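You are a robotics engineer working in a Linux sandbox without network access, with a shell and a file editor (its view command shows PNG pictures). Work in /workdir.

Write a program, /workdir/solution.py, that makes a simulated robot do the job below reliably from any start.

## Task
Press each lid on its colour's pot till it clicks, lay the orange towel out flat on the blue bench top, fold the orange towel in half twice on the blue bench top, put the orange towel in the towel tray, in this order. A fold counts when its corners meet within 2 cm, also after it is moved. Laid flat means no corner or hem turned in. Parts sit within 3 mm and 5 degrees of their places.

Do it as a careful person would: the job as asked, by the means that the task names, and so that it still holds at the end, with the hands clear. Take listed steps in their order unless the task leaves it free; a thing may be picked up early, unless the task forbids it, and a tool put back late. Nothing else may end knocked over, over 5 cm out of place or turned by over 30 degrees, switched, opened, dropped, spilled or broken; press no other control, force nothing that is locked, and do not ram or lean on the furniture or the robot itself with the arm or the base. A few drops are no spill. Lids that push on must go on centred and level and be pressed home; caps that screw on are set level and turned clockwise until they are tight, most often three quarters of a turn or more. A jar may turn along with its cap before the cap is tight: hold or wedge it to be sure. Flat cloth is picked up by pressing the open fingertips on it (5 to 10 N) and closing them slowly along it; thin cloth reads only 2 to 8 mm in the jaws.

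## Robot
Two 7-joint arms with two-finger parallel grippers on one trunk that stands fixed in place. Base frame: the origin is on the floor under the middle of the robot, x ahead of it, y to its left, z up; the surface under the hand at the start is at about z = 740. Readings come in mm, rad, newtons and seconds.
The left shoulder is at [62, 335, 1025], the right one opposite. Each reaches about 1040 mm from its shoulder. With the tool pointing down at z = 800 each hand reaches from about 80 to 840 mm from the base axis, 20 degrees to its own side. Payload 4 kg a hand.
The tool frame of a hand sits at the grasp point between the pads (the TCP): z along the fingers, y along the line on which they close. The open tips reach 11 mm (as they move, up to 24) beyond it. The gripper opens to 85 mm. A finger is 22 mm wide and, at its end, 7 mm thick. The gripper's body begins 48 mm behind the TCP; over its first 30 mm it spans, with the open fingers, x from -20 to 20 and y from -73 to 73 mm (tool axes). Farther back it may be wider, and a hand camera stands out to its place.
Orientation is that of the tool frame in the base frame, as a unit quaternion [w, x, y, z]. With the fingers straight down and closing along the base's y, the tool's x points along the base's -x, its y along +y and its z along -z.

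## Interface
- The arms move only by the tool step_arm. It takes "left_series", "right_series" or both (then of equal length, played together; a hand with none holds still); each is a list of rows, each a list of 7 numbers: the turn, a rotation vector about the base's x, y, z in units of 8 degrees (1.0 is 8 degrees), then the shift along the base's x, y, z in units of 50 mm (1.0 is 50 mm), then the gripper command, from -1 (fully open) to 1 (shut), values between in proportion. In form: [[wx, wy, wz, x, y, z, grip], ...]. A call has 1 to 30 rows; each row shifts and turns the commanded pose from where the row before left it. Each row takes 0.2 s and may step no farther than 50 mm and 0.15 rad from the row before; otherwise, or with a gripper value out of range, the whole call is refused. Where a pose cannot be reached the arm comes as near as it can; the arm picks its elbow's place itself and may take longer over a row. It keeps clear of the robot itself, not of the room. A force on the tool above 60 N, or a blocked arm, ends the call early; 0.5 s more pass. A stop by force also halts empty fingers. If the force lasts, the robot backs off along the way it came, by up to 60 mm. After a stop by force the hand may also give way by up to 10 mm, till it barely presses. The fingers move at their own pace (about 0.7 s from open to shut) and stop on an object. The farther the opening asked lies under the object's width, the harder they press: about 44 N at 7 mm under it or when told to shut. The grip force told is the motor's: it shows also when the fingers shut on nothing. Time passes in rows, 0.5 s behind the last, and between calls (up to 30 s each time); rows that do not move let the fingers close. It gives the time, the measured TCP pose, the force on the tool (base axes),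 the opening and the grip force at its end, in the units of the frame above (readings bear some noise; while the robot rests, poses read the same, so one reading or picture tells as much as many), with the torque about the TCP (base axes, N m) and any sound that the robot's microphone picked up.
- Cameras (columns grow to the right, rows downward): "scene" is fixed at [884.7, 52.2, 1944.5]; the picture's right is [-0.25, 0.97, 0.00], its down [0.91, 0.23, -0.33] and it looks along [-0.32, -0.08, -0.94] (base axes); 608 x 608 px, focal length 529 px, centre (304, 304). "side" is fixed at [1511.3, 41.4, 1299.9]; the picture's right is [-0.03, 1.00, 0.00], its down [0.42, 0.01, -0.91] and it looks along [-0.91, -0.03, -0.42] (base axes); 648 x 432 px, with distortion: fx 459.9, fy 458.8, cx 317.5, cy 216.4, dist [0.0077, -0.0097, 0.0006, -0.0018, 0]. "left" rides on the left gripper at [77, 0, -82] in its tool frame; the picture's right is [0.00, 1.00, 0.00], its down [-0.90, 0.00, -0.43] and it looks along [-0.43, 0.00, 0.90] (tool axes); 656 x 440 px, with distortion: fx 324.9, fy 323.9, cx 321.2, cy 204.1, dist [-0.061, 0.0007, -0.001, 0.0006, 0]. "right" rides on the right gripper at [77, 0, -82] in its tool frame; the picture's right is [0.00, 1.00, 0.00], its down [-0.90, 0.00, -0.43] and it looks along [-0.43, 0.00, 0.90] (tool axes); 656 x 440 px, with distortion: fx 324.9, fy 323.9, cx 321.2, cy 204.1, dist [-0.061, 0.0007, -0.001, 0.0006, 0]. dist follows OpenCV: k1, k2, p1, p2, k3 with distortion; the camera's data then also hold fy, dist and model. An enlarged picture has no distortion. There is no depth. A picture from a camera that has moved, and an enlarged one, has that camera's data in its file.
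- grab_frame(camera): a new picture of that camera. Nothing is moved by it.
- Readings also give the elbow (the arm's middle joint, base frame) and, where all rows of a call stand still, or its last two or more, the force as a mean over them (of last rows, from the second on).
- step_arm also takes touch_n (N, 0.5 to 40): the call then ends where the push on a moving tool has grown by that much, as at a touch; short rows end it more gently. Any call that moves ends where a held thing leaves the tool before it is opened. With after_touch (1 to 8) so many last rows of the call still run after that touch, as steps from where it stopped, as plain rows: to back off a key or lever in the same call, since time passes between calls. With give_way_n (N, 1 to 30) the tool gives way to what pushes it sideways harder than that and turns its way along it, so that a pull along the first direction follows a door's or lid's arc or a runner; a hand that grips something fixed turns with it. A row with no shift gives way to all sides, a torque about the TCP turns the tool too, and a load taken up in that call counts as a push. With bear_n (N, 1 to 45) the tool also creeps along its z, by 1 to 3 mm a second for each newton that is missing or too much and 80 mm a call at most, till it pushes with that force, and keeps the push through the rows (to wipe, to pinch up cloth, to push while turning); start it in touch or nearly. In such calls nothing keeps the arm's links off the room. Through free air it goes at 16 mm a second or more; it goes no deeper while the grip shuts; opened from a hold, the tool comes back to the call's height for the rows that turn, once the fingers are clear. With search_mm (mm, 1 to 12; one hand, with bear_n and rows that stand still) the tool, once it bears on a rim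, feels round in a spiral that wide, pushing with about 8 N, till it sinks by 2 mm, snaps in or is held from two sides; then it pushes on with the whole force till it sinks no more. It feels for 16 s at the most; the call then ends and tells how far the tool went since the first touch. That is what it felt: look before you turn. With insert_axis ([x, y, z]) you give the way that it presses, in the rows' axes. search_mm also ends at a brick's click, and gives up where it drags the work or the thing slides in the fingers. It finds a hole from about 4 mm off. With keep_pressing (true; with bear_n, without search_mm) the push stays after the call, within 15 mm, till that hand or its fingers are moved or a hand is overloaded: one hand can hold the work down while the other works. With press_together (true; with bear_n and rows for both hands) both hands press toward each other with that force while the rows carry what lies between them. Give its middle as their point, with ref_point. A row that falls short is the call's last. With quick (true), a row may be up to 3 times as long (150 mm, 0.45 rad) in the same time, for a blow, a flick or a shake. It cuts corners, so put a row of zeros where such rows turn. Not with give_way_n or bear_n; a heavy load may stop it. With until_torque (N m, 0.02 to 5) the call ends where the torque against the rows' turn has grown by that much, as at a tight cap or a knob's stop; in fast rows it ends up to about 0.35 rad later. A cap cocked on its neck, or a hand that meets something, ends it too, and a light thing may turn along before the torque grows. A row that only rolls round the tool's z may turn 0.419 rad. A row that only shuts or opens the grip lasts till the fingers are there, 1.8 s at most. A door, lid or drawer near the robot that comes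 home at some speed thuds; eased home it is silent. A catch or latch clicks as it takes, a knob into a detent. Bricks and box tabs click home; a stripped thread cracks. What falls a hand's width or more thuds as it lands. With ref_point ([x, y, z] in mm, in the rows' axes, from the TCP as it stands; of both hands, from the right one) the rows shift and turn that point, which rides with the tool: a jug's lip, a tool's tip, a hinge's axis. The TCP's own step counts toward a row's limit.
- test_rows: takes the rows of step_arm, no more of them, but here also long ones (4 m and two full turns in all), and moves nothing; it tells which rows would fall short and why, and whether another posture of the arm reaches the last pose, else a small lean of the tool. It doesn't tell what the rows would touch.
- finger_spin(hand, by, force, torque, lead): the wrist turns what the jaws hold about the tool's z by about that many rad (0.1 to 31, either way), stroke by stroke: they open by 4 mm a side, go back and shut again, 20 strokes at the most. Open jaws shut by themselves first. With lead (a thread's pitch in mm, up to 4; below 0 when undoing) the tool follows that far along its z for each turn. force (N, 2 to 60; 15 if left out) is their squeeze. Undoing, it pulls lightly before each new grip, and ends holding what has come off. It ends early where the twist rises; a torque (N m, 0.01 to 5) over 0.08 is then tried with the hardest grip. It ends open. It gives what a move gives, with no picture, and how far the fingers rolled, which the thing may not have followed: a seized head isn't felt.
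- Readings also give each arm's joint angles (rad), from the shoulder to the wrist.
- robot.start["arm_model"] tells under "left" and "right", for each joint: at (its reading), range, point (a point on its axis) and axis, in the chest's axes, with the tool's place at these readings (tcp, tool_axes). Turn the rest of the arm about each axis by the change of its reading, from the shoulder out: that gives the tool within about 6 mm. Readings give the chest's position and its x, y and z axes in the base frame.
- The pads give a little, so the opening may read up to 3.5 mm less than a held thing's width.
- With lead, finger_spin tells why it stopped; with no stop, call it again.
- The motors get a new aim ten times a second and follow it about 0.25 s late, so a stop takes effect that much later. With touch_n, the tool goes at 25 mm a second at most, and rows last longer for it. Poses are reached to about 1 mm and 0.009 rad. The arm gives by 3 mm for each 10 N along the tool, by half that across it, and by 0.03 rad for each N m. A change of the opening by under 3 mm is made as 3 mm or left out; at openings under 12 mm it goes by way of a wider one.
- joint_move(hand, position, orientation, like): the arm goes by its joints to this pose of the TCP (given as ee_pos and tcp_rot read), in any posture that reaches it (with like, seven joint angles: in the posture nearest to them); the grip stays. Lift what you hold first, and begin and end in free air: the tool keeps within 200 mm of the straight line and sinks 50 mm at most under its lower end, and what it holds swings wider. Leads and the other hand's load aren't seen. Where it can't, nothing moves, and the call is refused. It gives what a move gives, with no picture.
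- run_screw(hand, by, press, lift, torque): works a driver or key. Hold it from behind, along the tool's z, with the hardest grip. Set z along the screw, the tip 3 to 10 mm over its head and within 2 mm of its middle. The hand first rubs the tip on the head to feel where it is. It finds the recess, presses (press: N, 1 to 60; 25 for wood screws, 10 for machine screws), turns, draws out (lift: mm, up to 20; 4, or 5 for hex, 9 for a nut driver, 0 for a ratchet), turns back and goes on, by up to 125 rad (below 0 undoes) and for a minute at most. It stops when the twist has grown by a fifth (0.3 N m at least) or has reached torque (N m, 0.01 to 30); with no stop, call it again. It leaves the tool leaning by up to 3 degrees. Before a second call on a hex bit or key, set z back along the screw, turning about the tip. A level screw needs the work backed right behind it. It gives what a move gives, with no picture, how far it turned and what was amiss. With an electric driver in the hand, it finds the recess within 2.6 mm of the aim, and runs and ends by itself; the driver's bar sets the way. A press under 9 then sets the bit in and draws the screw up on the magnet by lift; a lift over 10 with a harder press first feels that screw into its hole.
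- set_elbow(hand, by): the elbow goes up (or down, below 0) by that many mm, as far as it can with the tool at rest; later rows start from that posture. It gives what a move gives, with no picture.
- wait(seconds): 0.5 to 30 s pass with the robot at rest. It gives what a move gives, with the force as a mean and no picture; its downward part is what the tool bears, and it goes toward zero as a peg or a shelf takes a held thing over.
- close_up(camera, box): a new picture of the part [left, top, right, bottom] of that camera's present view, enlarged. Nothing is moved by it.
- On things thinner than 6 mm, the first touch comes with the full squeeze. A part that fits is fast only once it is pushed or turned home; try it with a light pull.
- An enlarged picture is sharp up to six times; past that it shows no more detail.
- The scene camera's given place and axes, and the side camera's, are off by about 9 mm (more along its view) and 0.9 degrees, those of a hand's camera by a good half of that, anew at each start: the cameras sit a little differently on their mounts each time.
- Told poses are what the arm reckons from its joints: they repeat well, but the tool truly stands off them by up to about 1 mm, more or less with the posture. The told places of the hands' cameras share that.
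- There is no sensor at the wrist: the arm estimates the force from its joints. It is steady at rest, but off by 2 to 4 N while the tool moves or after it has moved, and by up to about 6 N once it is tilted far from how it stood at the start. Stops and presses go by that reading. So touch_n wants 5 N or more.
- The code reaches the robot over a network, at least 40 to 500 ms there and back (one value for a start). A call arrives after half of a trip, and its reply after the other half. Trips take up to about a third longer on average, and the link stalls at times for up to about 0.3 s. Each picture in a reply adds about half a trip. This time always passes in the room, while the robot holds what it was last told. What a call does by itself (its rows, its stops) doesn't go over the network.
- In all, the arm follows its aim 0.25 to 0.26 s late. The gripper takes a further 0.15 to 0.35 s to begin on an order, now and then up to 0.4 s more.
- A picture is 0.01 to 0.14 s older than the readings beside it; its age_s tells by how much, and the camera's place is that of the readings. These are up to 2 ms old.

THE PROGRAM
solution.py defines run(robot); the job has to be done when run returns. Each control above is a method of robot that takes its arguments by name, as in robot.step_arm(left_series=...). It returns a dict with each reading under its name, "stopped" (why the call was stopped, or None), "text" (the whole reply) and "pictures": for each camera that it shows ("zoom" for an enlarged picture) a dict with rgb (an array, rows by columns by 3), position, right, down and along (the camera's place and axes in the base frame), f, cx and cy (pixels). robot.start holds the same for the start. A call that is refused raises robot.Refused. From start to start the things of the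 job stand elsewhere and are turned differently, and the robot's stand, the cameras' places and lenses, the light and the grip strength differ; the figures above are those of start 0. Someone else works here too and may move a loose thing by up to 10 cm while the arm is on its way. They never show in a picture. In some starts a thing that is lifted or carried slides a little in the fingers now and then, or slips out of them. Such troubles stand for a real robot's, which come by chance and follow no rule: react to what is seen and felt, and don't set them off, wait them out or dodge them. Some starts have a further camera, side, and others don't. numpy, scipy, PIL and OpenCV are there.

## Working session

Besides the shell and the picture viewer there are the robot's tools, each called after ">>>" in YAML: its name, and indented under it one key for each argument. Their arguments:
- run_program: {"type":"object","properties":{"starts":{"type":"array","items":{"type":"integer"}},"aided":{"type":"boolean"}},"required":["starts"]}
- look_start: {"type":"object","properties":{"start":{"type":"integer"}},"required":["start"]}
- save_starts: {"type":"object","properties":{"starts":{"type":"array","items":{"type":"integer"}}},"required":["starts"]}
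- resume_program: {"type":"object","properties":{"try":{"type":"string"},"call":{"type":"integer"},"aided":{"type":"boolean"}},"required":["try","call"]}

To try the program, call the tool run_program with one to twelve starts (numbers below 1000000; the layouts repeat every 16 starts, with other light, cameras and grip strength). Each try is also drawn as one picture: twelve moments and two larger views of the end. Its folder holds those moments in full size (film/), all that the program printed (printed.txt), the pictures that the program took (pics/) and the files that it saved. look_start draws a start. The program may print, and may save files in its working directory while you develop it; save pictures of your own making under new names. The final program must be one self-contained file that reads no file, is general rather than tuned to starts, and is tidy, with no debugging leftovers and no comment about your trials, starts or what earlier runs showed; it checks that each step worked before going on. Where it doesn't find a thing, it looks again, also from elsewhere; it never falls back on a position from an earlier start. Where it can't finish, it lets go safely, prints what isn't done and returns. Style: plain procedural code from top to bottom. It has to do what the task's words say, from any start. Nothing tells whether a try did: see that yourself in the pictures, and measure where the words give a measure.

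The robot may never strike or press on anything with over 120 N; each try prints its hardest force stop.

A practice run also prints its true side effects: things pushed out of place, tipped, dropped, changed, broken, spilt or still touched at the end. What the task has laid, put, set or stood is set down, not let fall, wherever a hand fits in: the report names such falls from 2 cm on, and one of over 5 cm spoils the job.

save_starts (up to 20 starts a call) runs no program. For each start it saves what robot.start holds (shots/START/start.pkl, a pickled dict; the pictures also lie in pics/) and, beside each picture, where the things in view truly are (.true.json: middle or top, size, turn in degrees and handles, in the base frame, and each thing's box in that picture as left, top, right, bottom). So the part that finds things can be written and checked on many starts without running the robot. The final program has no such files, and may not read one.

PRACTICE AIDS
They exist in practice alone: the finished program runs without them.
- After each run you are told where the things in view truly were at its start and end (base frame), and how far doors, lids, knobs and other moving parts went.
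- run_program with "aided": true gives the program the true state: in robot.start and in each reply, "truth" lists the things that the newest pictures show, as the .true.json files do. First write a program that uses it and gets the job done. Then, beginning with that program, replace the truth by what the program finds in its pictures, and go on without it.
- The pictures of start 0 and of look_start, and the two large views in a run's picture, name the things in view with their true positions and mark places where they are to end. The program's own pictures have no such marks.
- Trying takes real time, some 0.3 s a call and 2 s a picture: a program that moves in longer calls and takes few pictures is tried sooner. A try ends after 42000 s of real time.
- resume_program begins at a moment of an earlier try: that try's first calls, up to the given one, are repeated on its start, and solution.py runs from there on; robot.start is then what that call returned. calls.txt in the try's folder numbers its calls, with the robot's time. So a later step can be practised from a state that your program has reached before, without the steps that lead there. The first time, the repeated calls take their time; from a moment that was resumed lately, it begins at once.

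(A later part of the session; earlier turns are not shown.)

```bash
cd /workdir && cat src/60_spread.py src/40_towelsight.py
```

```text
# ---------------------------------------------------------------- laying it out flat

HEM_SPAN = TOWEL_WIDTH - 2 * SIDE_INSET   # between two holds on the corners of a hem
HEM_DROP = TOWEL_LENGTH - HEM_INSET - 8   # how far the towel hangs down from them
CLEAN = 0.8                               # the most flaw that a corner may have to be trusted as one of the towel's own


def hand_for(corner):
    """The hand that, holding this corner, has the hem hanging on the robot's side of its fingers."""
    return "left" if left_of(corner["hem"]) @ corner["side"] > 0 else "right"


def can_pinch(hand, corner):
    try:
        pressing_poses({hand: corner_grip(corner)}, PINCH_OPENING)
    except Lost:
        return False
    return True


def take_hold(plan, stacked, skip):
    """Pinches the towel at its best corner after `skip` of them; gives the hand, and whether that corner is clean."""
    corners = [corner for corner in corners_of(plan) if corner_grip(corner)]
    for corner in (corners[skip:] + corners[:skip])[:4]:
        fitting = hand_for(corner) if corner["woven"] else "left" if corner["inward"][1] < 0 else "right"
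        hand = fitting if can_pinch(fitting, corner) else OTHER[fitting]
        park(OTHER[hand])
        taken = take_corner(hand, corner, first_opening=PINCH_OPENING if corner["woven"] and not stacked else NIP_OPENING)
        if taken:
            return hand, taken["flaw"] < CLEAN and hand_for(taken) == hand
    raise Lost


def trail_out(hand):
    """Hangs the towel from a hand and trails it out on the bench; gives the corners at its end, the best first."""
    side = SIDE[hand]
    rise = leant_out(hand, shifted(aim[hand], [0, 0, max(0.0, 930 - aim[hand][2])]))
    carry({hand: rise}, {hand: holding(hand, strip_place(210, -side * 140), 530, (0, -side))}, {"rows": 3})
    carry({hand: holding(hand, strip_place(210, side * 120), 270, (0, -side))},
          {hand: holding(hand, strip_place(210, side * 225), 150, (0, -side))}, step=30)
    expected = strip_place(210, -side * 60)
    plan = plan_of(look(OTHER[hand], expected, BENCH, 400, side * 90 - bearing(OTHER[hand], expected)))
    trailing = [corner for corner in corners_of(plan)
                if length(corner["tip"] - fingertips(hand)[:2]) > 215 and side * corner["inward"][1] > -0.2]
    note('trailing', [(np.round(c['tip']), c['flaws']) for c in trailing])  #dev
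    return sorted(trailing, key=lambda corner: 40 * np.clip(corner["flaw"], 1, 2) + side * corner["tip"][1])


def leave_lying(hand):
    """Lowers a hold to the bench and lets go, without disturbing the rest of the towel."""
    park(OTHER[hand])
    place = np.clip(fingertips(hand)[:2], strip_place(0, -160), strip_place(600, 160))
    move({hand: holding(hand, place, 15, (0, -SIDE[hand]))}, step=30)
    let_go([hand])


def lay_as_triangle(keeper):
    """Lays the towel down from two opposite ends and lets go of one; the corners between point to the robot."""
    free, side = OTHER[keeper], SIDE[keeper]
    span = np.clip(held_line()[1] - 10, 240, 320)
    carry(both_holding(strip_place(200), 280, span), both_holding(strip_place(150), 390, span))
    span = tauten(strip_place(150), 390, 390)
    carry(both_holding(strip_place(20), 330, span), {"rows": 2}, step=25)
    side_view()  #dev
    aside = next((side * way for way in range(-20, 90, 10)
                  if room_at(strip_place(360, side * (way - span / 2))) > 60), side * 90)
    carry(both_holding(strip_place(125), 215, span), both_holding(strip_place(320, aside), 72, span),
          both_holding(strip_place(360, aside), 68, span), step=26)
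    carry({free: holding(free, strip_place(360, aside - side * (span / 2 - 15)), 20, (0, side))}, step=20)
    let_go([free])
    raise_elbow(keeper)


def take_other_end_of_hem(keeper):
    """Looks for the corner whose hem runs to the hand that holds the triangle, and pinches it with the other."""
    free, held = OTHER[keeper], fingertips(keeper)[:2]
    corners = corners_of(plan_of(look(free, held - [200, SIDE[keeper] * 150], BENCH, 380)))
    note('peaks', keeper, np.round(held), [(np.round(c['tip']), round(float(c['flaw']), 1), round(c['hem'] @ unit(held - c['tip']), 2), round(length(held - c['tip']))) for c in corners])  #dev
    for corner in corners:
        to_keeper = held - corner["tip"]
        if corner["woven"] and corner["hem"] @ unit(to_keeper) > 0.88 and 185 < length(to_keeper) < HEM_SPAN + 4:
            return take_corner(free, corner) is not None
    return False


def take_hem_by_triangle(plan, stacked, skip):
    """Tries to get hold of both ends of a hem of the crumpled towel; where it cannot, it leaves cleaner corners bare."""
    keeper, trusted = take_hold(plan, stacked, skip)
    trailing = trail_out(keeper)
    trusted = trusted and thickness(keeper) < 3.5
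    note('keeper', keeper, trusted, thickness(keeper), [round(float(c['flaw']), 1) for c in trailing])  #dev
    if trusted or all(corner["flaw"] >= CLEAN for corner in trailing):
        if any(take_corner(OTHER[keeper], corner, deep=trusted) for corner in trailing[:2]):
            lay_as_triangle(keeper)
            if take_other_end_of_hem(keeper):
                return True
    leave_lying(keeper)
    return False


def take_bare_hem(ends):
    """Pinches both ends of a hem at once; tells whether it has them."""
    left, right = sorted(ends, key=lambda end: -end["tip"][1] - 0.15 * SIDE[hand_for(end)] * TOWEL_WIDTH / 2)
    return pinch({"left": corner_grip(left), "right": corner_grip(right)}, 24)


def lay_from_hem():
    """Lays the towel down toward the robot, till the held hem is past the bench's edge and can fall open there."""
    span = np.clip(held_line()[1], 200, HEM_SPAN - 8)
    hoist(strip_place(300), HEM_DROP + 45, span, 90)
    span = tauten(strip_place(300), HEM_DROP + 45, HEM_SPAN)
    path = laying_path(strip_place(-24), heading(180), HEM_DROP)
    carry(both_holding(path[0][0], HEM_DROP + 30, span), both_holding(*path[0], span), {"rows": 2}, step=25)
    side_view()  #dev
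    beyond = strip_place(max(-50, 212 - state["near"]))
    carry(*[both_holding(*station, span) for station in path[1:-1]], both_holding(beyond, 12, span), step=24)
    report('laid')  #dev
    let_go(HANDS)


def hangs_over_edge(outline):
    """Whether the towel lies open across the bench's near edge."""
    at_edge = outline[outline[:, 0] < state["near"] + 12]
    far_end = outline[outline[:, 0] > outline[:, 0].max() - 70]
    return len(at_edge) > 0 and np.ptp(at_edge[:, 1]) > 200 and np.ptp(far_end[:, 1]) > 250


def front():
    """How far in from the near edge the hands can work on a hem."""
    return max(28, 315 - state["near"])


def draw_in(plan):
    """Presses the shut fingertips on the towel's far end and slides it till all of it is on the bench."""
    shape = shape_of(plan)
    far = shape["corners"][np.argsort(shape["corners"][:, 0])[2:]]
    across = unit(far[0] - far[1]) * np.sign(far[0][1] - far[1][1])
    start, goal = far.mean(0) + 75 * left_of(across), strip_place(front() + TOWEL_LENGTH - 75)

    def pressing(part):
        way = unit(across + part * (heading(90) - across))
        return {hand: level_pose(hand, start + part * (goal - start) + SIDE[hand] * 122 * way, -2, 180, 0) for hand in HANDS}

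    touch_down(pressing(0), 12)
    move({"rows": 2}, *[{hand: shifted(at, [0, 0, 2]) for hand, at in pressing(part).items()}
                        for part in np.linspace(0.1, 1, 10)], step=16, bear_n=7)
    withdraw(HANDS)


def lies_flat(shape):
    """Whether the towel shows its full size, straight edges and all four corners."""
    full_size = np.all(shape["sizes"] > [TOWEL_LENGTH - 6, TOWEL_WIDTH - 15])
    return full_size and shape["ends"].max() < 11 and shape["gaps"].max() < 9 and shape["stray"] < 2.5


def nearly_flat(shape):
    return np.all(shape["sizes"] > [TOWEL_LENGTH - 70, TOWEL_WIDTH - 14]) and shape["stray"] < 4.2


def smooth_corners(shape):
    """Wipes out the corners that are curled or turned in, and the near hem if that is folded back."""
    along, folded_back = shape["along"], TOWEL_LENGTH - shape["sizes"][0]
    for end in (-1, 1):
        strokes = {}
        for corner, gap in zip(shape["corners"], shape["gaps"]):
            side = np.sign((corner - shape["centre"]) @ left_of(along))
            hand, outward = "left" if side > 0 else "right", unit(end * along + side * left_of(along))
            if end * (corner - shape["centre"]) @ along < 0:
                continue
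            if end < 0 and folded_back > 12:
                strokes[hand] = (corner + (folded_back + 26) * along - side * 30 * left_of(along), -along)
            elif gap > 6:
                strokes[hand] = (corner - max(70, 2 * gap + 26) * outward, outward)
        note('strokes', end, list(strokes))  #dev
        if strokes:
            for hand in set(HANDS) - set(strokes):
                park(hand)
            smooth_out(strokes, 14)


def spread_towel(stacked):
    """Lays the towel out flat, choosing each move by how it lies; gives its plan.

    `stacked` tells that it may still be folded, so that what looks like a corner is several of them.
    """
    draws = wipes = hem_grasps = losses = 0
    while True:
        plan = overview()
        shape = shape_of(plan)
        if lies_flat(shape):
            return plan
        stacked = stacked and not nearly_flat(shape)
        hems = [hem for hem in bare_hems(plan) if all(corner_grip(end) for end in hem)]
        try:
            if hangs_over_edge(plan["outline"]) and draws < 2 and not stacked:
                note('ACTION draw')  #dev
                draws += 1
                draw_in(plan)
            elif nearly_flat(shape) and wipes < 1:
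                note('ACTION smooth')  #dev
                wipes += 1
                smooth_corners(shape)
            elif state["reply"]["time"] > state["deadline"]:
                raise Trouble("the towel could not be laid out flat in time")
            else:
                note('ACTION', hem_grasps, [[(np.round(c['tip']), round(float(c['flaw']), 1)) for c in hem] for hem in hems])  #dev
                if hems and hem_grasps < 3 and not stacked:
                    hem_grasps += 1
                    held = take_bare_hem(hems[-1 if nearly_flat(shape) else 0])
                else:
                    hem_grasps = 0
                    held = take_hem_by_triangle(plan, stacked, losses % 3)
                stacked, losses = False, 0
                if held:
                    lay_from_hem()
                    draws = wipes = 0
        except Lost:
            note('LOST', __import__('traceback').format_exc().split('File')[-2:])  #dev
            losses += 1
            put_down()


# ---------------------------------------------------------------- seeing the towel

TOWEL_LENGTH, TOWEL_WIDTH = 426.0, 294.0


def plan_of(view, z=BENCH + 2):
    """Where a view shows orange, where cloth (stripes included) and where bare ground, and the towel's outline."""
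    rgb = redrawn(view, z)
    hsv = cv2.cvtColor(rgb, cv2.COLOR_RGB2HSV)
    orange = tinted(hsv, 19, 10, 0.45)
    if orange.any():
        hue, saturation, brightness = np.median(hsv[orange], axis=0)
        orange = tinted(hsv, hue, 7, max(0.45, 0.68 * saturation)) & (hsv[..., 2] > 0.33 * brightness)
    orange = cv2.morphologyEx(orange.astype(np.uint8), cv2.MORPH_OPEN, disc_kernel(2))
    cloth = cv2.morphologyEx(orange, cv2.MORPH_CLOSE, disc_kernel(9))
    cloth = cv2.morphologyEx(cloth, cv2.MORPH_OPEN, disc_kernel(3))
    return {"orange": orange, "cloth": cloth, "bare": (cloth == 0) & (hsv[..., 2] > 0.25),
            "rgb": rgb,  #dev
            "outline": largest_outline(cloth, 2500)}


def share(plan, layer, places):
    """The part of some places at which a layer of the plan is set."""
    rows, columns = np.round(np.reshape(places, (-1, 2)) - PLAN_ORIGIN).astype(int).T
    return plan[layer][rows.clip(0, PLAN_SHAPE[0] - 1), columns.clip(0, PLAN_SHAPE[1] - 1)].mean()


def patch(origin, first, first_steps, second, second_steps):
    return [origin + a * first + b * second for a in first_steps for b in second_steps]


def evenly_spaced(outline):
    closed = np.vstack([outline, outline[:1]])
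    closed[1:-1] = (closed[:-2] + closed[1:-1] + closed[2:]) / 3
    run = np.append(0, np.cumsum(np.linalg.norm(np.diff(closed, axis=0), axis=1)))
    return np.column_stack([np.interp(np.arange(0, run[-1]), run, closed[:, axis]) for axis in (0, 1)])


def fit_line(points):
    """A point on the line, its direction from the first point to the last, and the scatter about it."""
    middle = points.mean(0)
    along, across = np.linalg.svd(points - middle, full_matrices=False)[2]
    return middle, along * np.sign(along @ (points[-1] - points[0])), np.std(points @ across)


def crossing(start, first, end, second):
    """Where the line from `start` along `first` meets that from `end` along `second`."""
    return start + first * np.linalg.solve(np.column_stack([first, -second]), end - start)[0]


def stripe_mismatch(plan, start, hem, side):
    """Near 0 where the cloth is plain along that hem and then shows one stripe running with it."""
    profile = np.array([share(plan, "orange", patch(start, hem, range(7, 45, 2), side, [way])) for way in range(60)])
    stripe = 18 + np.argmin(profile[18:56])
    return profile[stripe] + 1 - profile[5:stripe - 10].mean()


def corners_of(plan):
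    """The points that stick out of the towel's outline, those most like a corner of its own first.

    Each has its tip, the directions of its hem and side, and a flaw: under 1 for a corner that is square,
    has straight edges, lies clear on the bench and shows the first stripe along its hem.
    """
    if len(plan["outline"]) == 0:
        return []
    points = evenly_spaced(plan["outline"])
    before, after = np.roll(points, 28, 0), np.roll(points, -28, 0)
    bulge = np.linalg.norm(points - (before + after) / 2, axis=1)
    corners = []
    for index in np.argsort(-bulge):
        if bulge[index] < 9:
            break
        nearby = np.take(bulge, range(index - 20, index + 21), mode="wrap")
        if bulge[index] < nearby.max() or not share(plan, "cloth", (before[index] + after[index]) / 2):
            continue
        (start, first, wobble), (end, second, waver) = (
            fit_line(np.take(points, index + way * np.arange(7, 52), 0, mode="wrap")) for way in (1, -1))
        skew = abs(np.degrees(np.arccos(np.clip(first @ second, -1, 1))) - 90)
        tip = points[index]
        if skew < 40:
            tip = crossing(start, first, end, second)
        mismatch, hem, side = min(((stripe_mismatch(plan, tip, hem, side), hem, side)
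                                   for hem, side in ((first, second), (second, first))), key=lambda fit: fit[0])
        around = patch(tip, hem, range(0, 41, 8), side, [-8]) + patch(tip, side, range(0, 41, 8), hem, [-8])
        flaws = [skew / 20, max(wobble, waver) / 2.2, length(tip - points[index]) / 9, mismatch / 0.5,
                 (1 - share(plan, "bare", around)) / 0.4, 1.5 * (tip[0] < state["near"] + 6)]
        corners.append({"tip": tip if length(tip - points[index]) < 9 else points[index], "hem": hem, "side": side,
                        "inward": unit(hem + side), "flaw": max(flaws), "woven": max(flaws) < 1.3})
        corners[-1]['flaws'] = np.round(flaws, 2)  #dev
    return sorted(corners, key=lambda corner: corner["flaw"])


def hem_end(plan, corner):
    """Follows a hem from its corner along the outline; gives its other end, or None if too little of it is bare."""
    points = evenly_spaced(plan["outline"])
    start = np.argmin(np.linalg.norm(points - corner["tip"], axis=1))
    track = max((np.take(points, start + way * np.arange(350), 0, mode="wrap") for way in (1, -1)),
                key=lambda track: (track[40] - track[0]) @ corner["hem"])
    for end in range(60, 330):
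        back = unit(track[end - 55] - track[end])
        if unit(track[end] - track[end + 12]) @ back < np.cos(np.radians(40)):
            break
    sense = np.sign(left_of(corner["hem"]) @ corner["side"])
    stretches = [(track[way], unit(track[way + 50] - track[way])) for way in range(20, end - 80, 20)]
    striped = [stripe_mismatch(plan, place, hem, sense * left_of(hem)) < 0.5 for place, hem in stretches]
    tip, side = track[end + 4], -sense * left_of(back)
    if not 215 < length(tip - corner["tip"]) < TOWEL_WIDTH + 14 or np.mean(striped) < 0.8:
        return None
    return {"tip": tip, "hem": back, "side": side, "inward": unit(back + side), "flaw": 2.0, "woven": True}


def bare_hems(plan):
    """The hems that lie open to the hands, the best first, each as its clean corner and its other end."""
    corners = corners_of(plan)
    hems = []
    for corner in corners:
        end = hem_end(plan, corner) if corner["flaw"] < 1.2 else None
        if end:
            match = [other for other in corners if length(other["tip"] - end["tip"]) < 16 and other["flaw"] < 1]
            hems.append((corner, match[0] if match and match[0]["hem"] @ end["hem"] > 0.8 else end))
    return sorted(hems, key=lambda hem: 20 * (hem[0]["flaw"] + hem[1]["flaw"]) - length(hem[0]["tip"] - hem[1]["tip"]))


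def shape_of(plan):
    """The four-sided figure that the towel's edges make.

    It has a centre, a long axis, sizes and corners; `gaps` tells how far the cloth stays short of each corner,
    `ends` how much the lengths of facing edges differ, and `stray` how crooked the worst edge is.
    """
    points = evenly_spaced(plan["outline"])
    centre, along, sizes = box_round(points)
    edges = []
    for outward, half in zip((along, left_of(along), -along, -left_of(along)), np.tile(sizes / 2, 2)):
        ahead, aside = (points - centre) @ outward, (points - centre) @ left_of(outward)
        abreast = np.abs(aside) < 0.7 * (sizes.sum() / 2 - half)
        on_edge = abreast & (ahead > min(half / 2, ahead[abreast].max() - 10))
        edges.append(fit_line(points[on_edge][np.argsort(aside[on_edge])]))
    corners = np.array([crossing(*edge[:2], *following[:2]) for edge, following in zip(edges, edges[1:] + edges[:1])])
    lengths = np.linalg.norm(corners - np.roll(corners, -1, 0), axis=1).reshape(2, 2)
    shape = {"centre": corners.mean(0), "along": unit(corners[0] - corners[1] + corners[3] - corners[2]),
             "sizes": lengths.mean(0), "ends": np.ptp(lengths, axis=0), "corners": corners,
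             "gaps": np.linalg.norm(points - corners[:, None], axis=2).min(1), "stray": max(edge[2] for edge in edges)}
    note('shape', np.round(shape['centre']), round(angle_of(shape['along'])), *[np.round(shape[k], 1) for k in ('sizes', 'ends', 'gaps', 'stray')])  #dev
    return shape


def on_stripe(plan, place, across):
    """The place moved along `across` onto the middle of the stripe beside it."""
    ways = np.arange(-20, 21)
    pale = [1.001 - share(plan, "orange", patch(place, across, [way], left_of(across), range(-10, 11, 2)))
            for way in ways]
    return place + across * np.average(ways, weights=pale)


def edge_near(plan, place, inward):
    """The place moved along `inward` onto the edge of the cloth beside it."""
    ways = np.arange(-32, 33)
    covered = sum(share(plan, "cloth", patch(place, inward, [way], left_of(inward), range(-12, 13, 2))) for way in ways)
    return place + inward * (ways[-1] + 1 - covered)


def undisturbed(plan, hands):
    """Whether these hands' cameras see the towel where the plan has it."""
    roomy = {"cloth": cv2.dilate(plan["cloth"], disc_kernel(12))}
    seen = [plan_of(snap(hand), BENCH + 4)["outline"] for hand in hands]
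    note('undisturbed', [round(share(roomy, 'cloth', o), 3) if len(o) else None for o in seen])  #dev
    return all(len(outline) and share(roomy, "cloth", outline) > 0.9 for outline in seen)


def overview(distance=520.0, expected=None):
    """A plan of the whole towel, wherever it lies."""
    spots = [strip_place(*spot) for spot in ((230, 0), (230, 200), (230, -200), (430, 0), (230, 400), (230, -400))]
    for spot in spots if expected is None else [expected] + spots:
        for _ in range(3):
            plan = plan_of(look_down("left" if spot[1] > -120 else "right", spot, distance))
            if len(plan["outline"]) == 0:
                break
            seen = (plan["outline"].min(0) + plan["outline"].max(0)) / 2
            if abs(seen[1] - spot[1]) < 35 and abs(seen[0] - spot[0]) < 120:
                break
            spot = seen
        if len(plan["outline"]):
            report('overview')  #dev
            return plan
    raise Trouble("the towel was not found")
```

```bash
cd /workdir && cat src/20_seeing.py src/30_lids.py src/35_bench.py
```

```text
# ---------------------------------------------------------------- seeing

def view_pose(hand, target, distance, turn=0.0):
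    """The pose whose camera looks at a point from that distance, as steeply as the arm's reach lets it."""
    outward = bearing(hand, target)
    for extra in range(0, 60, 3):
        lean = 23 * heading(outward + turn) + extra * heading(outward)
        at = pose((0, 0), 0, outward + 180 + turn, OPEN, lean)
        at[:3] = target - tool_axes(at) @ (CAMERA_PLACE + distance * SIGHT_LINE)
        if within_reach(hand, at):
            break
    return at


def snap(hand):
    """A picture from the hand's camera, with the camera's place and axes put right."""
    move({hand: aim[hand]})
    picture = state["robot"].grab_frame(camera=hand)["pictures"][hand]
    tool = measured_axes(hand)
    told_axes = np.column_stack([picture["right"], picture["down"], picture["along"]])
    smooth = cv2.GaussianBlur(picture["rgb"], (0, 0), 0.8).astype(np.float32) / 255
    return {
        "hand": hand, "tool": tool, "rgb": smooth, "hsv": cv2.cvtColor(smooth, cv2.COLOR_RGB2HSV),
        "place": np.array(picture["position"]) + tool @ mount[hand][:3],
        "axes": Rotation.from_rotvec(tool @ mount[hand][3:]).as_matrix() @ told_axes,
        "lens": np.array([[picture["f"], 0, picture["cx"]],
                          [0, picture.get("fy", picture["f"]), picture["cy"]], [0, 0, 1]], float),
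        "distortion": np.array(picture.get("dist", np.zeros(5)), float)}


def look(hand, place, z, distance, turn=0.0):
    travel(hand, view_pose(hand, np.array([place[0], place[1], z]), distance, turn))
    return snap(hand)


def on_level(view, pixels, z):
    """Where the rays through these pixels meet the level z."""
    flat = cv2.undistortPoints(np.reshape(pixels, (-1, 1, 2)).astype(float), view["lens"], view["distortion"])
    rays = np.column_stack([flat[:, 0], np.ones(len(flat))]) @ view["axes"].T
    return view["place"][:2] + rays[:, :2] * (z - view["place"][2]) / np.minimum(rays[:, 2:], -0.05)


def to_pixels(view, points):
    local = (np.reshape(points, (-1, 3)) - view["place"]) @ view["axes"]
    flat = local[:, :2] / np.maximum(local[:, 2:], 1.0)
    square = np.minimum((flat ** 2).sum(1, keepdims=True), 3.0)
    k1, k2, p1, p2, k3 = view["distortion"]
    bent = flat * (1 + square * (k1 + square * (k2 + square * k3)) + 2 * flat @ [[p2], [p1]]) + square * [p2, p1]
    return bent * np.diag(view["lens"])[:2] + view["lens"][:2, 2]


def sample(view, image, points):
    """The values of an image of this view at some points of the room."""
    columns, rows = np.round(to_pixels(view, points)).astype(int).T
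    return image[rows.clip(0, image.shape[0] - 1), columns.clip(0, image.shape[1] - 1)]


def outlines(mask, least_area):
    found = cv2.findContours(mask.astype(np.uint8), cv2.RETR_EXTERNAL, cv2.CHAIN_APPROX_NONE)[0]
    return [outline[:, 0] for outline in found if cv2.contourArea(outline) > least_area]


def tinted(hsv, hue, spread, least_saturation):
    return (np.abs(wrap(hsv[..., 0] - hue)) < spread) & (hsv[..., 1] > least_saturation) & (hsv[..., 2] > 0.1)


def fit_circle(points):
    """Centre, radius and scatter of the circle through some points."""
    middle = points.mean(0)
    offsets = points - middle
    terms = np.column_stack([2 * offsets, np.ones(len(points))])
    centre = middle + np.linalg.lstsq(terms, (offsets ** 2).sum(1), rcond=None)[0][:2]
    radii = np.linalg.norm(points - centre, axis=1)
    return centre, radii.mean(), radii.std()


# ---------------------------------------------------------------- pots and lids

PAINTS = {"red": (1, 10, 0.42), "yellow": (50, 12, 0.55), "green": (110, 30, 0.35), "purple": (270, 28, 0.35)}
POT_TOP, PAINT_RADIUS = BENCH + 46, 17.9
LID_MIDDLE, LID_RADIUS = BENCH + 9, 24.5
LID_SINK = 6.2   # a lid that has come down this far from its pot's top sits over the rim all round
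POT_SIDE_SPOTS = [(480, -420), (720, -420), (420, -620), (650, -620), (450, -220), (720, -220)]


def discs(view, colour, z, radius, tolerance):
    """Centres of the round patches of a colour that would have about that radius at the level z."""
    mask = tinted(view["hsv"], *PAINTS[colour]).astype(np.uint8)
    centres = []
    for outline in outlines(cv2.morphologyEx(mask, cv2.MORPH_OPEN, np.ones((3, 3))), 120):
        centre, size, scatter = fit_circle(on_level(view, outline, z))
        if abs(size / radius - 1) < tolerance and scatter < 0.055 * radius:
            centres.append(centre)
    return centres


def ring(place, radius, z):
    return [np.append(place + radius * heading(angle), z) for angle in range(0, 360, 15)]


def open_pots(view, colour):
    """Centres of the patches of paint of a colour; the white rim round them tells them from lids."""
    def saturation(centre, radius):
        return np.median(sample(view, view["hsv"][..., 1], ring(centre, radius, POT_TOP)))

    return [centre for centre in discs(view, colour, POT_TOP, PAINT_RADIUS, 0.13)
            if saturation(centre, PAINT_RADIUS + 3) < 0.62 * saturation(centre, 5)]


def lid_at(view, colour, place):
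    """Whether a lid's colour shows all round a place on the bench."""
    return sample(view, tinted(view["hsv"], *PAINTS[colour][:2], 0.2), ring(place, 17, BENCH + 12)).mean() > 0.8


def nearest(places, to, within):
    close = [place for place in places if length(place - to) < within]
    return min(close, key=lambda place: length(place - to)) if close else None


def note_lids(view):
    """Remembers the lids that lie on the bench in this view; gives those seen."""
    seen = {}
    for colour in PAINTS:
        for centre in discs(view, colour, LID_MIDDLE, LID_RADIUS + 0.7, 0.09):
            if all(length(centre - pot) > 45 for pot in state["pots"].values()):
                seen[colour] = centre
    state["lids"].update(seen)
    return seen


def find_pots():
    pots = state["pots"]
    for turn in (0, 70, -70):
        for spot in POT_SIDE_SPOTS:
            view = look("right", spot, POT_TOP, 420, turn)
            for colour in PAINTS:
                for centre in open_pots(view, colour):
                    pots.setdefault(colour, centre)
            if len(pots) == len(PAINTS):
                return
    raise Trouble("not all pots were found")


def calibrate(hand, viewpoints):
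    """Finds how a hand's camera sits on its mount by looking at the open pots from several sides.

    The right hand also measures where the pots stand; the left one takes their places as given.
    """
    colours = list(PAINTS)
    pots = np.array([state["pots"][colour] for colour in colours])
    sightings = []
    for count, (offset, distance, turn) in enumerate(viewpoints, 1):
        view = look(hand, pots.mean(0) + offset, POT_TOP, distance, turn)
        for index, colour in enumerate(colours):
            centre = nearest(open_pots(view, colour), pots[index], 35)
            if centre is not None:
                sightings.append((index, view, np.append(centre, POT_TOP) - view["place"]))
        if count >= 5 and len(sightings) >= 16:
            break
    if len(sightings) < 6:
        raise Trouble(f"the {hand} camera does not see the pots")

    def misfit(guess):
        misses = [guess[:3] / 20, guess[3:6] * 40, guess[6:] * (0.001 if hand == "right" else 10)]
        for index, view, ray in sightings:
            place = view["place"] + view["tool"] @ guess[:3]
            ray = Rotation.from_rotvec(view["tool"] @ guess[3:6]).apply(ray)
            hit = place + ray * (POT_TOP - place[2]) / ray[2]
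            misses.append(hit[:2] - pots[index] - guess[6:].reshape(-1, 2)[index])
        return np.concatenate(misses)

    best = least_squares(misfit, np.zeros(6 + pots.size), x_scale="jac", loss="soft_l1").x
    note('calib', hand, len(sightings), np.round(best[:3], 1), np.round(np.degrees(best[3:6]), 2), 'rms', misfit(best)[14:].std().round(2), np.round(pots + best[6:].reshape(-1, 2), 1).tolist())  #dev
    mount[hand] = best[:6]
    state["pots"] = dict(zip(colours, pots + best[6:].reshape(-1, 2)))


def survey():
    state.update(pots={}, lids={})
    find_pots()
    calibrate("right", [((0, -70), 190, -90), ((0, 40), 260, -80), ((0, 0), 380, 0), ((0, -40), 230, 90),
                        ((0, 70), 190, 80), ((70, 0), 220, 40), ((-70, 0), 220, -40)])
    for spot in POT_SIDE_SPOTS[:2]:
        note_lids(look("right", spot, BENCH, 430))
    park("right")
    move({"right": shifted(aim["right"], [-100, -60, 0])})
    calibrate("left", [((0, 0), 330, 0), ((0, 20), 230, -50), ((0, 0), 280, 60), ((-40, 30), 200, 10),
                       ((60, 30), 260, -20), ((0, 60), 300, 30), ((-60, 0), 320, -60)])
    park("left")


def find_lid(colour):
    """Looks round until the lid is seen on the bench: where it lay last, then all over this side."""
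    spots = [state["lids"].pop(colour)] if colour in state["lids"] else []
    for turn in (0, 70, -70):
        for spot in spots + POT_SIDE_SPOTS:
            if colour in note_lids(look("right", spot, BENCH, 430, turn)):
                return
    raise Trouble(f"the {colour} lid was not found")


def lid_grip(colour):
    """The pose that takes a lid by its rim with the most room for the fingers.

    A far lid is reached by leaning about the closing line, which keeps it level between the pads.
    """
    lid = state["lids"][colour]
    pots = np.array(list(state["pots"].values()))
    middle, along = pots.mean(0), np.linalg.svd(pots - pots.mean(0))[2][0]
    rack = [(middle + along * way, 32, 42) for way in np.arange(-140, 141, 20)]
    others = [(place, LID_RADIUS, 42) for name, place in state["lids"].items() if name != colour]
    obstacles = rack + others + [(pot, LID_RADIUS + 8, 68) for pot in pots]
    choices = []
    for turn in range(-90, 91, 10):
        yaw = bearing("right", lid) + 180 + turn
        closing, across = heading(yaw + 90), heading(yaw + 180)
        room = min(length(np.maximum(np.abs([(place - lid) @ closing, (place - lid) @ across]) - [span, 11], 0))
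                   - radius for place, radius, span in obstacles)
        for lean in range(0, 46, 3):
            at = pose(lid, BENCH + 2.5 + 11 * np.sin(np.radians(lean)), yaw, 64, lean * across)
            at[:3] -= tool_axes(at)[:, 2] * tip_reach(2 * LID_RADIUS)
            if within_reach("right", at) and within_reach("right", shifted(at, [0, 0, 90])):
                choices.append((min(room, 15) - 0.3 * lean - 0.02 * abs(turn), at))
                break
    if not choices:
        raise Trouble(f"the {colour} lid is out of reach")
    return max(choices, key=lambda choice: choice[0])[1]


def holds_lid():
    return abs(reading("right", "gripper_width") - 2 * LID_RADIUS + 1) < 4


def pick_lid(colour):
    """Takes a lid off the bench; gives the pose it was taken in, or None."""
    if colour not in state["lids"]:
        find_lid(colour)
    for _ in range(4):
        expected = state["lids"][colour]
        travel("right", shifted(lid_grip(colour), [0, 0, 90], OPEN))
        if colour not in note_lids(snap("right")):
            if not any(colour in note_lids(look("right", expected, BENCH, 240, turn)) for turn in (60, -60)):
                find_lid(colour)
        if length(state["lids"][colour] - expected) > 15:
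            continue
        grip = lid_grip(colour)
        note('lid', colour, np.round(state['lids'][colour], 1), np.round(grip, 1))  #dev
        travel("right", shifted(grip, [0, 0, 24]), height=grip[2] + 70)
        if lid_at(snap("right"), colour, state["lids"][colour]):
            break
    else:
        return None
    move({"right": grip}, step=5, touch_n=7)
    if reading("right", "ee_pos")[2] < grip[2] + 4:
        set_opening(["right"], 0)
        if holds_lid():
            return grip
        set_opening(["right"], grip[6])
    move({"right": shifted(aim["right"], [0, 0, 90])})
    return None


def heard_click():
    return any("heard" in line and ("snap" in line or "click" in line) for line in state["told"].splitlines())


def bring_lid(colour, grip):
    """Carries the held lid over its pot; gives the pose that has it level with the pot's top, or None."""
    lid, pot = state["lids"][colour], state["pots"][colour]
    turn = wrap(bearing("right", pot) - bearing("right", lid))
    spin = Rotation.from_euler("z", turn, degrees=True).as_matrix()[:2, :2]
    seat = pose(pot + spin @ (grip[:2] - lid), grip[2] + POT_TOP - BENCH, grip[5] + turn, 0, spin @ grip[3:5])
    lifted = shifted(aim["right"], [0, 0, POT_TOP - BENCH + 12])
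    if not (move({"right": lifted}, {"right": shifted(seat, [*(45 * heading(seat[5])), 14])}, step=30) and holds_lid()):
        return None
    seen = nearest(open_pots(snap("right"), colour), pot, 120)
    note('pot', colour, np.round(pot, 1), seen)  #dev
    if seen is not None and length(seen - pot) > 3:
        seat = shifted(seat, seen - pot)
        state["pots"][colour] = seen
    seat = shifted(seat, inject(colour))  #dev
    arrived = move({"right": shifted(seat, [0, 0, 12])}, {"right": shifted(seat, [0, 0, 3])}, step=15)
    return seat if arrived and holds_lid() else None


def seat_lid(seat):
    """Lowers the lid onto its pot, and feels round on the rim if need be; tells whether it sank over the rim."""
    move({"right": shifted(seat, [0, 0, -12])}, step=2, touch_n=6)
    if aim["right"][2] > seat[2] - LID_SINK and not heard_click():
        move({"right": aim["right"], "rows": 2}, bear_n=10, search_mm=4, insert_axis=[0, 0, -1])
    note('seated', round(seat[2] - aim['right'][2], 1), np.round(aim['right'][:2] - seat[:2], 1))  #dev
    return heard_click() or aim["right"][2] < seat[2] - LID_SINK


def put_lid_back(grip):
    above, near, down = ({"right": shifted(grip, [0, 0, rise], 0)} for rise in (POT_TOP - BENCH + 16, 18, -3))
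    move({"right": shifted(aim["right"], [0, 0, 20])}, above, near, step=25)
    move(down, step=3, touch_n=6)


def press_lid_home(colour):
    """Presses the middle of a seated lid with the shut fingertips, harder and harder; tells whether it clicked."""
    pot = state["pots"][colour]
    on_top = pose(pot, POT_TOP + 5 + tip_reach(0), bearing("right", pot) + 180, 0)
    if not travel("right", shifted(on_top, [0, 0, 30]), height=on_top[2] + 30):
        return False
    set_opening(["right"], 0)
    move({"right": shifted(on_top, [0, 0, 8])}, step=15)
    move({"right": shifted(on_top, [0, 0, -3])}, step=3, touch_n=6)
    for _ in range(10):
        if heard_click() or reading("right", "ft_force")[2] > 47:
            break
        if not move({"right": shifted(aim["right"], [0, 0, -3])}, step=1.5):
            break
    clicked = heard_click()
    move({"right": shifted(on_top, [0, 0, 60])})
    return clicked


def cap_pot(colour):
    """Puts a lid on its pot and presses it till it clicks; a lid that does not seat is set down and taken afresh."""
    for _ in range(6):
        grip = pick_lid(colour)
        if grip is None:
            continue
        seat = bring_lid(colour, grip)
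        seated = seat is not None and seat_lid(seat)
        clicked = seated and heard_click()
        if not seated and holds_lid():
            put_lid_back(grip)
        set_opening(["right"], grip[6])
        move({"right": shifted(aim["right"], [0, 0, 45 if seated else 90])})
        if seated and (clicked or press_lid_home(colour) or press_lid_home(colour)):
            del state["lids"][colour]
            return
    raise Trouble(f"the {colour} lid did not click onto its pot")


def cap_pots():
    survey()
    for colour in PAINTS:
        cap_pot(colour)
    park("right")
def inject(colour):  #dev
    if not state.get('inject') or colour in state.setdefault('injected', []): return [0, 0]  #dev
    state['injected'].append(colour); way = state['inject'] * heading(np.random.default_rng().uniform(0, 360)); note('inject', np.round(way, 1)); return way  #dev


# ---------------------------------------------------------------- the free strip of bench

TRAY_RIM, TRAY_HALF = BENCH + 35, np.array([150.0, 120.0])
RACK_HALF = np.array([152.0, 30.0])
PLAN_ORIGIN, PLAN_SHAPE = np.array([150, -650]), (900, 1400)


def disc_kernel(radius):
    return cv2.getStructuringElement(cv2.MORPH_ELLIPSE, (2 * radius + 1, 2 * radius + 1))


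def look_down(hand, place, distance):
    """A view from straight above a place, its long side along x and the fingers out of the way."""
    park(OTHER[hand])
    target = place + [0, SIDE[hand] * distance / 10]
    return look(hand, target, BENCH, distance, -SIDE[hand] * 90 - bearing(hand, target))


def redrawn(view, z):
    """The level z of a view as seen from above at 1 mm a cell, rows along x and columns along y."""
    rows, columns = (size // 5 for size in PLAN_SHAPE)
    cells = np.stack(np.mgrid[:rows, :columns], -1) * 5 + 2 + PLAN_ORIGIN
    pixels = to_pixels(view, np.dstack([cells, np.full((rows, columns), z)])).reshape(rows, columns, 2)
    return cv2.remap(view["rgb"], cv2.resize(pixels.astype(np.float32), PLAN_SHAPE[::-1]), None, cv2.INTER_LINEAR)


def largest_outline(mask, least_area):
    """The places round the largest patch of a redrawn view."""
    return max(outlines(mask, least_area), key=cv2.contourArea, default=np.zeros((0, 2)))[:, ::-1] + 1.0 * PLAN_ORIGIN


def box_round(points):
    """Centre, long axis (pointing ahead) and sizes of the smallest rectangle round some points."""
    centre, sizes, angle = cv2.minAreaRect(points.astype(np.float32))
    return np.array(centre), heading(wrap(angle + 90 * (sizes[0] < sizes[1]), 180)), np.sort(sizes)[::-1]


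def tones(rgb):
    """How much bluer and how much lighter than the bench each cell is."""
    red, green, blue = np.moveaxis(np.log(rgb + 0.02), -1, 0)
    lit = rgb.max(-1) > 0.2
    bench = lit & (np.abs(blue - red - np.percentile((blue - red)[lit], 75)) < 0.08)
    return blue - red - np.median((blue - red)[bench]), green - np.median(green[bench])


def find_tray(spots):
    """Looks down on these spots till it has the white tray squarely below the camera."""
    for distance in (520, 440):
        for spot in spots:
            for _ in range(3):
                blueness, lightness = tones(redrawn(look_down("left", spot, distance), TRAY_RIM))
                white = (np.abs(blueness + 0.39) < 0.31) & (lightness > np.maximum(-0.05, 0.2 + blueness))
                outline = largest_outline(cv2.morphologyEx(white.astype(np.uint8), cv2.MORPH_OPEN, disc_kernel(1)), 15000)
                if len(outline) == 0:
                    break
                centre, along, sizes = box_round(outline)
                note('tray', np.round(centre), round(angle_of(along)), np.round(sizes))  #dev
                if length(centre - spot) < 100 and np.abs(sizes - 2 * TRAY_HALF).max() < 14:
                    state["tray"] = (centre, along, TRAY_HALF)
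                    return
                spot = centre
    raise Trouble("the tray was not found")


def find_near_edge():
    """Where the blue of the bench begins, coming from the robot."""
    for back in (60, 140, 0):
        spot = np.array([state["rack"][0][0] - back, state["middle"]])
        blueness, lightness = tones(redrawn(look_down("left", spot, 480), BENCH))
        column = int(spot[1] - PLAN_ORIGIN[1])
        blue = ((np.abs(blueness) < 0.14) & (lightness > -0.5))[:, column - 150:column + 50].mean(1) > 0.6
        first = np.argmax(np.convolve(blue, np.ones(12), "valid") == 12)
        if 0 < first < state["rack"][0][0] - RACK_HALF[0] - PLAN_ORIGIN[0] + 10:
            return float(PLAN_ORIGIN[0] + first)
    raise Trouble("the bench's edge was not found")


def tray_spots():
    return [state["rack"][0] + offset for offset in ((70, 660), (70, 900), (300, 660), (70, 420), (300, 900))]


def find_free_strip():
    """Finds the strip between the pots' rack and the tray, and the bench's near edge."""
    pots = np.array(list(state["pots"].values()))
    state["rack"] = (pots.mean(0), np.linalg.svd(pots - pots.mean(0))[2][0], RACK_HALF)
    find_tray(tray_spots())
    bounds = [centre[1] + way * (half @ np.abs(along[::-1]))
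              for (centre, along, half), way in ((state["rack"], 1), (state["tray"], -1))]
    state["middle"] = np.mean(bounds)
    state["near"] = find_near_edge()
    note('strip', state['near'], np.round(bounds))  #dev


def strip_place(depth, aside=0.0):
    """A place on the free strip, that far in from the near edge."""
    return np.array([state["near"] + depth, state["middle"] + aside])


def outside(box, place):
    """How far a place is outside the rack or the tray; below 0 inside."""
    centre, along, half_sizes = state[box]
    beyond = np.abs([(place - centre) @ along, (place - centre) @ left_of(along)]) - half_sizes
    return length(np.maximum(beyond, 0)) + min(beyond.max(), 0)


def room_at(place):
    """How far a place is from the rack, the tray's walls and the near edge."""
    return min(place[0] - state["near"] + 12, outside("rack", place), abs(outside("tray", place) + 3) - 3)
```

```bash
cd /workdir && cat dev/common.py dev/exp18.py dev/expA.py build.py; ls dev; ls runs | tail -40; nproc; free -g
```

```text
def truth(name):
    for t in state['reply'].get('truth',[]):
        if t['name']==name: return t
def own(): return np.array(truth('orange towel')['own_corners'])
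def dev_zone():
    import os,json,glob
    n=int(os.getcwd().split('start')[-1]); state['n']=n; T={}
    for f in sorted(glob.glob(f'/workdir/shots/{n%16}/pics/*.true.json')):
        d=json.load(open(f)); T.update({t['name']:t for t in (d if isinstance(d,list) else d['things'])})
    b=T['blue bench top']['top']; t=T['tray']; a=np.radians(t['yaw'])
    edge=t['top'][1]-120*abs(np.sin(a))-150*abs(np.cos(a))
    state['near']=b[0]-359; state['middle']=(edge+b[1]-270)/2; state['T']=T; state['rack']=(np.array([state['near']+199,b[1]-300]),heading(0),np.array([152,30]))
    state['tray']=(np.array(t['top'][:2]),heading(wrap(t['yaw']+90,180)),np.array([150,120])); state['twist']={h:180 for h in HANDS}; state['deadline']=1e9
def dev_start(robot,resume=False):
    import pickle
    robot = Trace(robot); globals()['note'] = robot.note
    if resume:
        state.update(robot=robot,reply=robot.start,told='')
        for h in HANDS:
            aim[h]=pose((0,0),0,bearing(h,reading(h,'ee_pos'))+180,0 if thickness(h)<12 else thickness(h)); adopt_measured_pose(h)
    else: take_over(robot)
    dev_zone(); M=pickle.load(open('/workdir/dev/mounts.pkl','rb'))
    if state['n'] in M: mount.update(M[state['n']])
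    else: survey()
def rel(tag,mid=None,line=None):
    if mid is None: mid,_,line=held_line()
    o=own(); a=heading(line); note('REL',tag,[(round((p[:2]-mid)@a),round((p[:2]-mid)@left_of(a)),round(p[2]-740)) for p in o],'most',round(max(length(p-q) for p in o for q in o)),'flat',round(max(length((p-q)[:2]) for p in o for q in o)),'top',truth('orange towel')['top_z'],[(thickness(h),float(reading(h,'grasp_force')),float(reading(h,'ft_force')[2])) for h in HANDS])
def pics():
    for h in HANDS: state['robot'].grab_frame(camera=h)
    side_view()
def slant_pose(hand,target,distance,extra,turn=0):
    out=bearing(hand,target)+turn; at=pose((0,0),0,out+180,OPEN,(23+extra)*heading(out))
    at[:3]=target-tool_axes(at)@(CAMERA_PLACE+distance*SIGHT_LINE); return at
def zoom(hand,target,half=55):
    v=snap(hand); c=to_pixels(v,target)[0]; c=np.clip(c,[half*1.5,half],[655-half*1.5,439-half])
    state['robot'].close_up(camera=hand,box=[int(c[0]-half*1.5),int(c[1]-half),int(c[0]+half*1.5),int(c[1]+half)])
def moved(tag,o0):
    note('MOVED',tag,np.round(own()-o0).astype(int).tolist(),'top',truth('orange towel')['top_z'],[(thickness(h),float(reading(h,'grasp_force'))) for h in HANDS],np.round(fingertips('right'),1))
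def side_zoom(target,half=45):
    if 'side' not in state['cams']: return
    p=state['cams']['side']; d=np.array(target)-p['position']; z=d@np.array(p['along'])
    c=np.array([p['cx']+p['f']*(d@np.array(p['right']))/z,p['cy']+p['f']*(d@np.array(p['down']))/z])
    state['robot'].close_up(camera='side',box=[int(c[0]-half*1.5),int(c[1]-half),int(c[0]+half*1.5),int(c[1]+half)])
def cams(robot):
    state['cams']={}
    for c in ('side','scene'):
        try: state['cams'][c]=state['robot'].grab_frame(camera=c)['pictures'][c]
        except state['robot'].Refused: pass
_report=report
def report(tag):
    _report(tag); o=own().mean(0); side_zoom([560,o[1]-60,790])
    if tag in('laid','released'): state['robot'].grab_frame(camera='right')
def run(robot):
    dev_start(robot,True); state['near']=321.; state['middle']=-86.5; cams(robot)
    plan=plan_of(snap('left'))
    try:
        plan=fold_again(plan); note('STAGE fold2'); put_in_tray(plan); note('STAGE tray')
    except Lost: note('LOST')
TOWEL_TIME = 170
def run(robot):
    robot = Trace(robot); globals()['note'] = robot.note
    take_over(robot); raise_elbow('right'); note('elbow',reading('right','elbow')); state['inject'] = 1.8
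    for step in (cap_pots, see_to_towel):
        try: step(); print('done', step.__name__)
        except Trouble as t: print('TROUBLE', t); park('right')
    for hand in HANDS: park(hand)
"""build.py [final] [runfile]: joins src/*.py into solution.py"""
import sys,glob,re
final='final' in sys.argv
alt=[a for a in sys.argv[1:] if a.endswith('.py')]
files=sorted(glob.glob('/workdir/src/[0-9]*.py'))
text=''.join(open(f).read() for f in files)+''.join('\n\n'+open(f).read() for f in alt)
if final: text=''.join(l for l in text.splitlines(True) if not l.rstrip().endswith('#dev'))
else: text=text.replace('import cv2\n',"import sys; sys.path.insert(0,'/workdir/dev')\nfrom tracer import Trace\nnote=lambda *a:None\nimport cv2\n",1)
open('/workdir/solution.py','w').write(text)
compile(text,'solution.py','exec'); print(len(text.splitlines()),'lines')
__pycache__
brief.py
calib.pkl
calib.py
calib2.py
common.py
crop.py
dry.py
exp1.py
exp10.py
exp11.py
exp12.py
exp13.py
exp14.py
exp15.py
exp16.py
exp17.py
exp18.py
exp19.py
exp2.py
exp20.py
exp3.py
exp4.py
exp5.py
exp6.py
exp7.py
exp8.py
exp9.py
expA.py
grips.py
layouts.py
lib.py
lidstat.py
mounts.pkl
ov.py
pinches.py
prof.py
pstat.py
reach.py
shapetest.py
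sheet.py
show.py
story.py
tracer.py
traytest.py
tri.py
tri2.py
viz.py
who.py
zoom.py
zs.py
028_start40
028_start42
028_start45
028_start46
028_start47
029_start1
030_start1
031_start1
032_start1
033_start1
034_start1
035_start1
036_start1
037_start1
038_start100
038_start101
038_start102
038_start103
038_start105
038_start106
038_start107
038_start108
038_start109
038_start110
038_start97
038_start99
039_start105
040_start105
041_start105
042_start105
043_start105
044_start105
045_start105
046_start105
047_start105
048_start105
049_start105
050_start105
051_start105
052_start105
2
               total        used        free      shared  buff/cache   available
Mem:               3           0           3           0           0           3
Swap:              0           0           0
```

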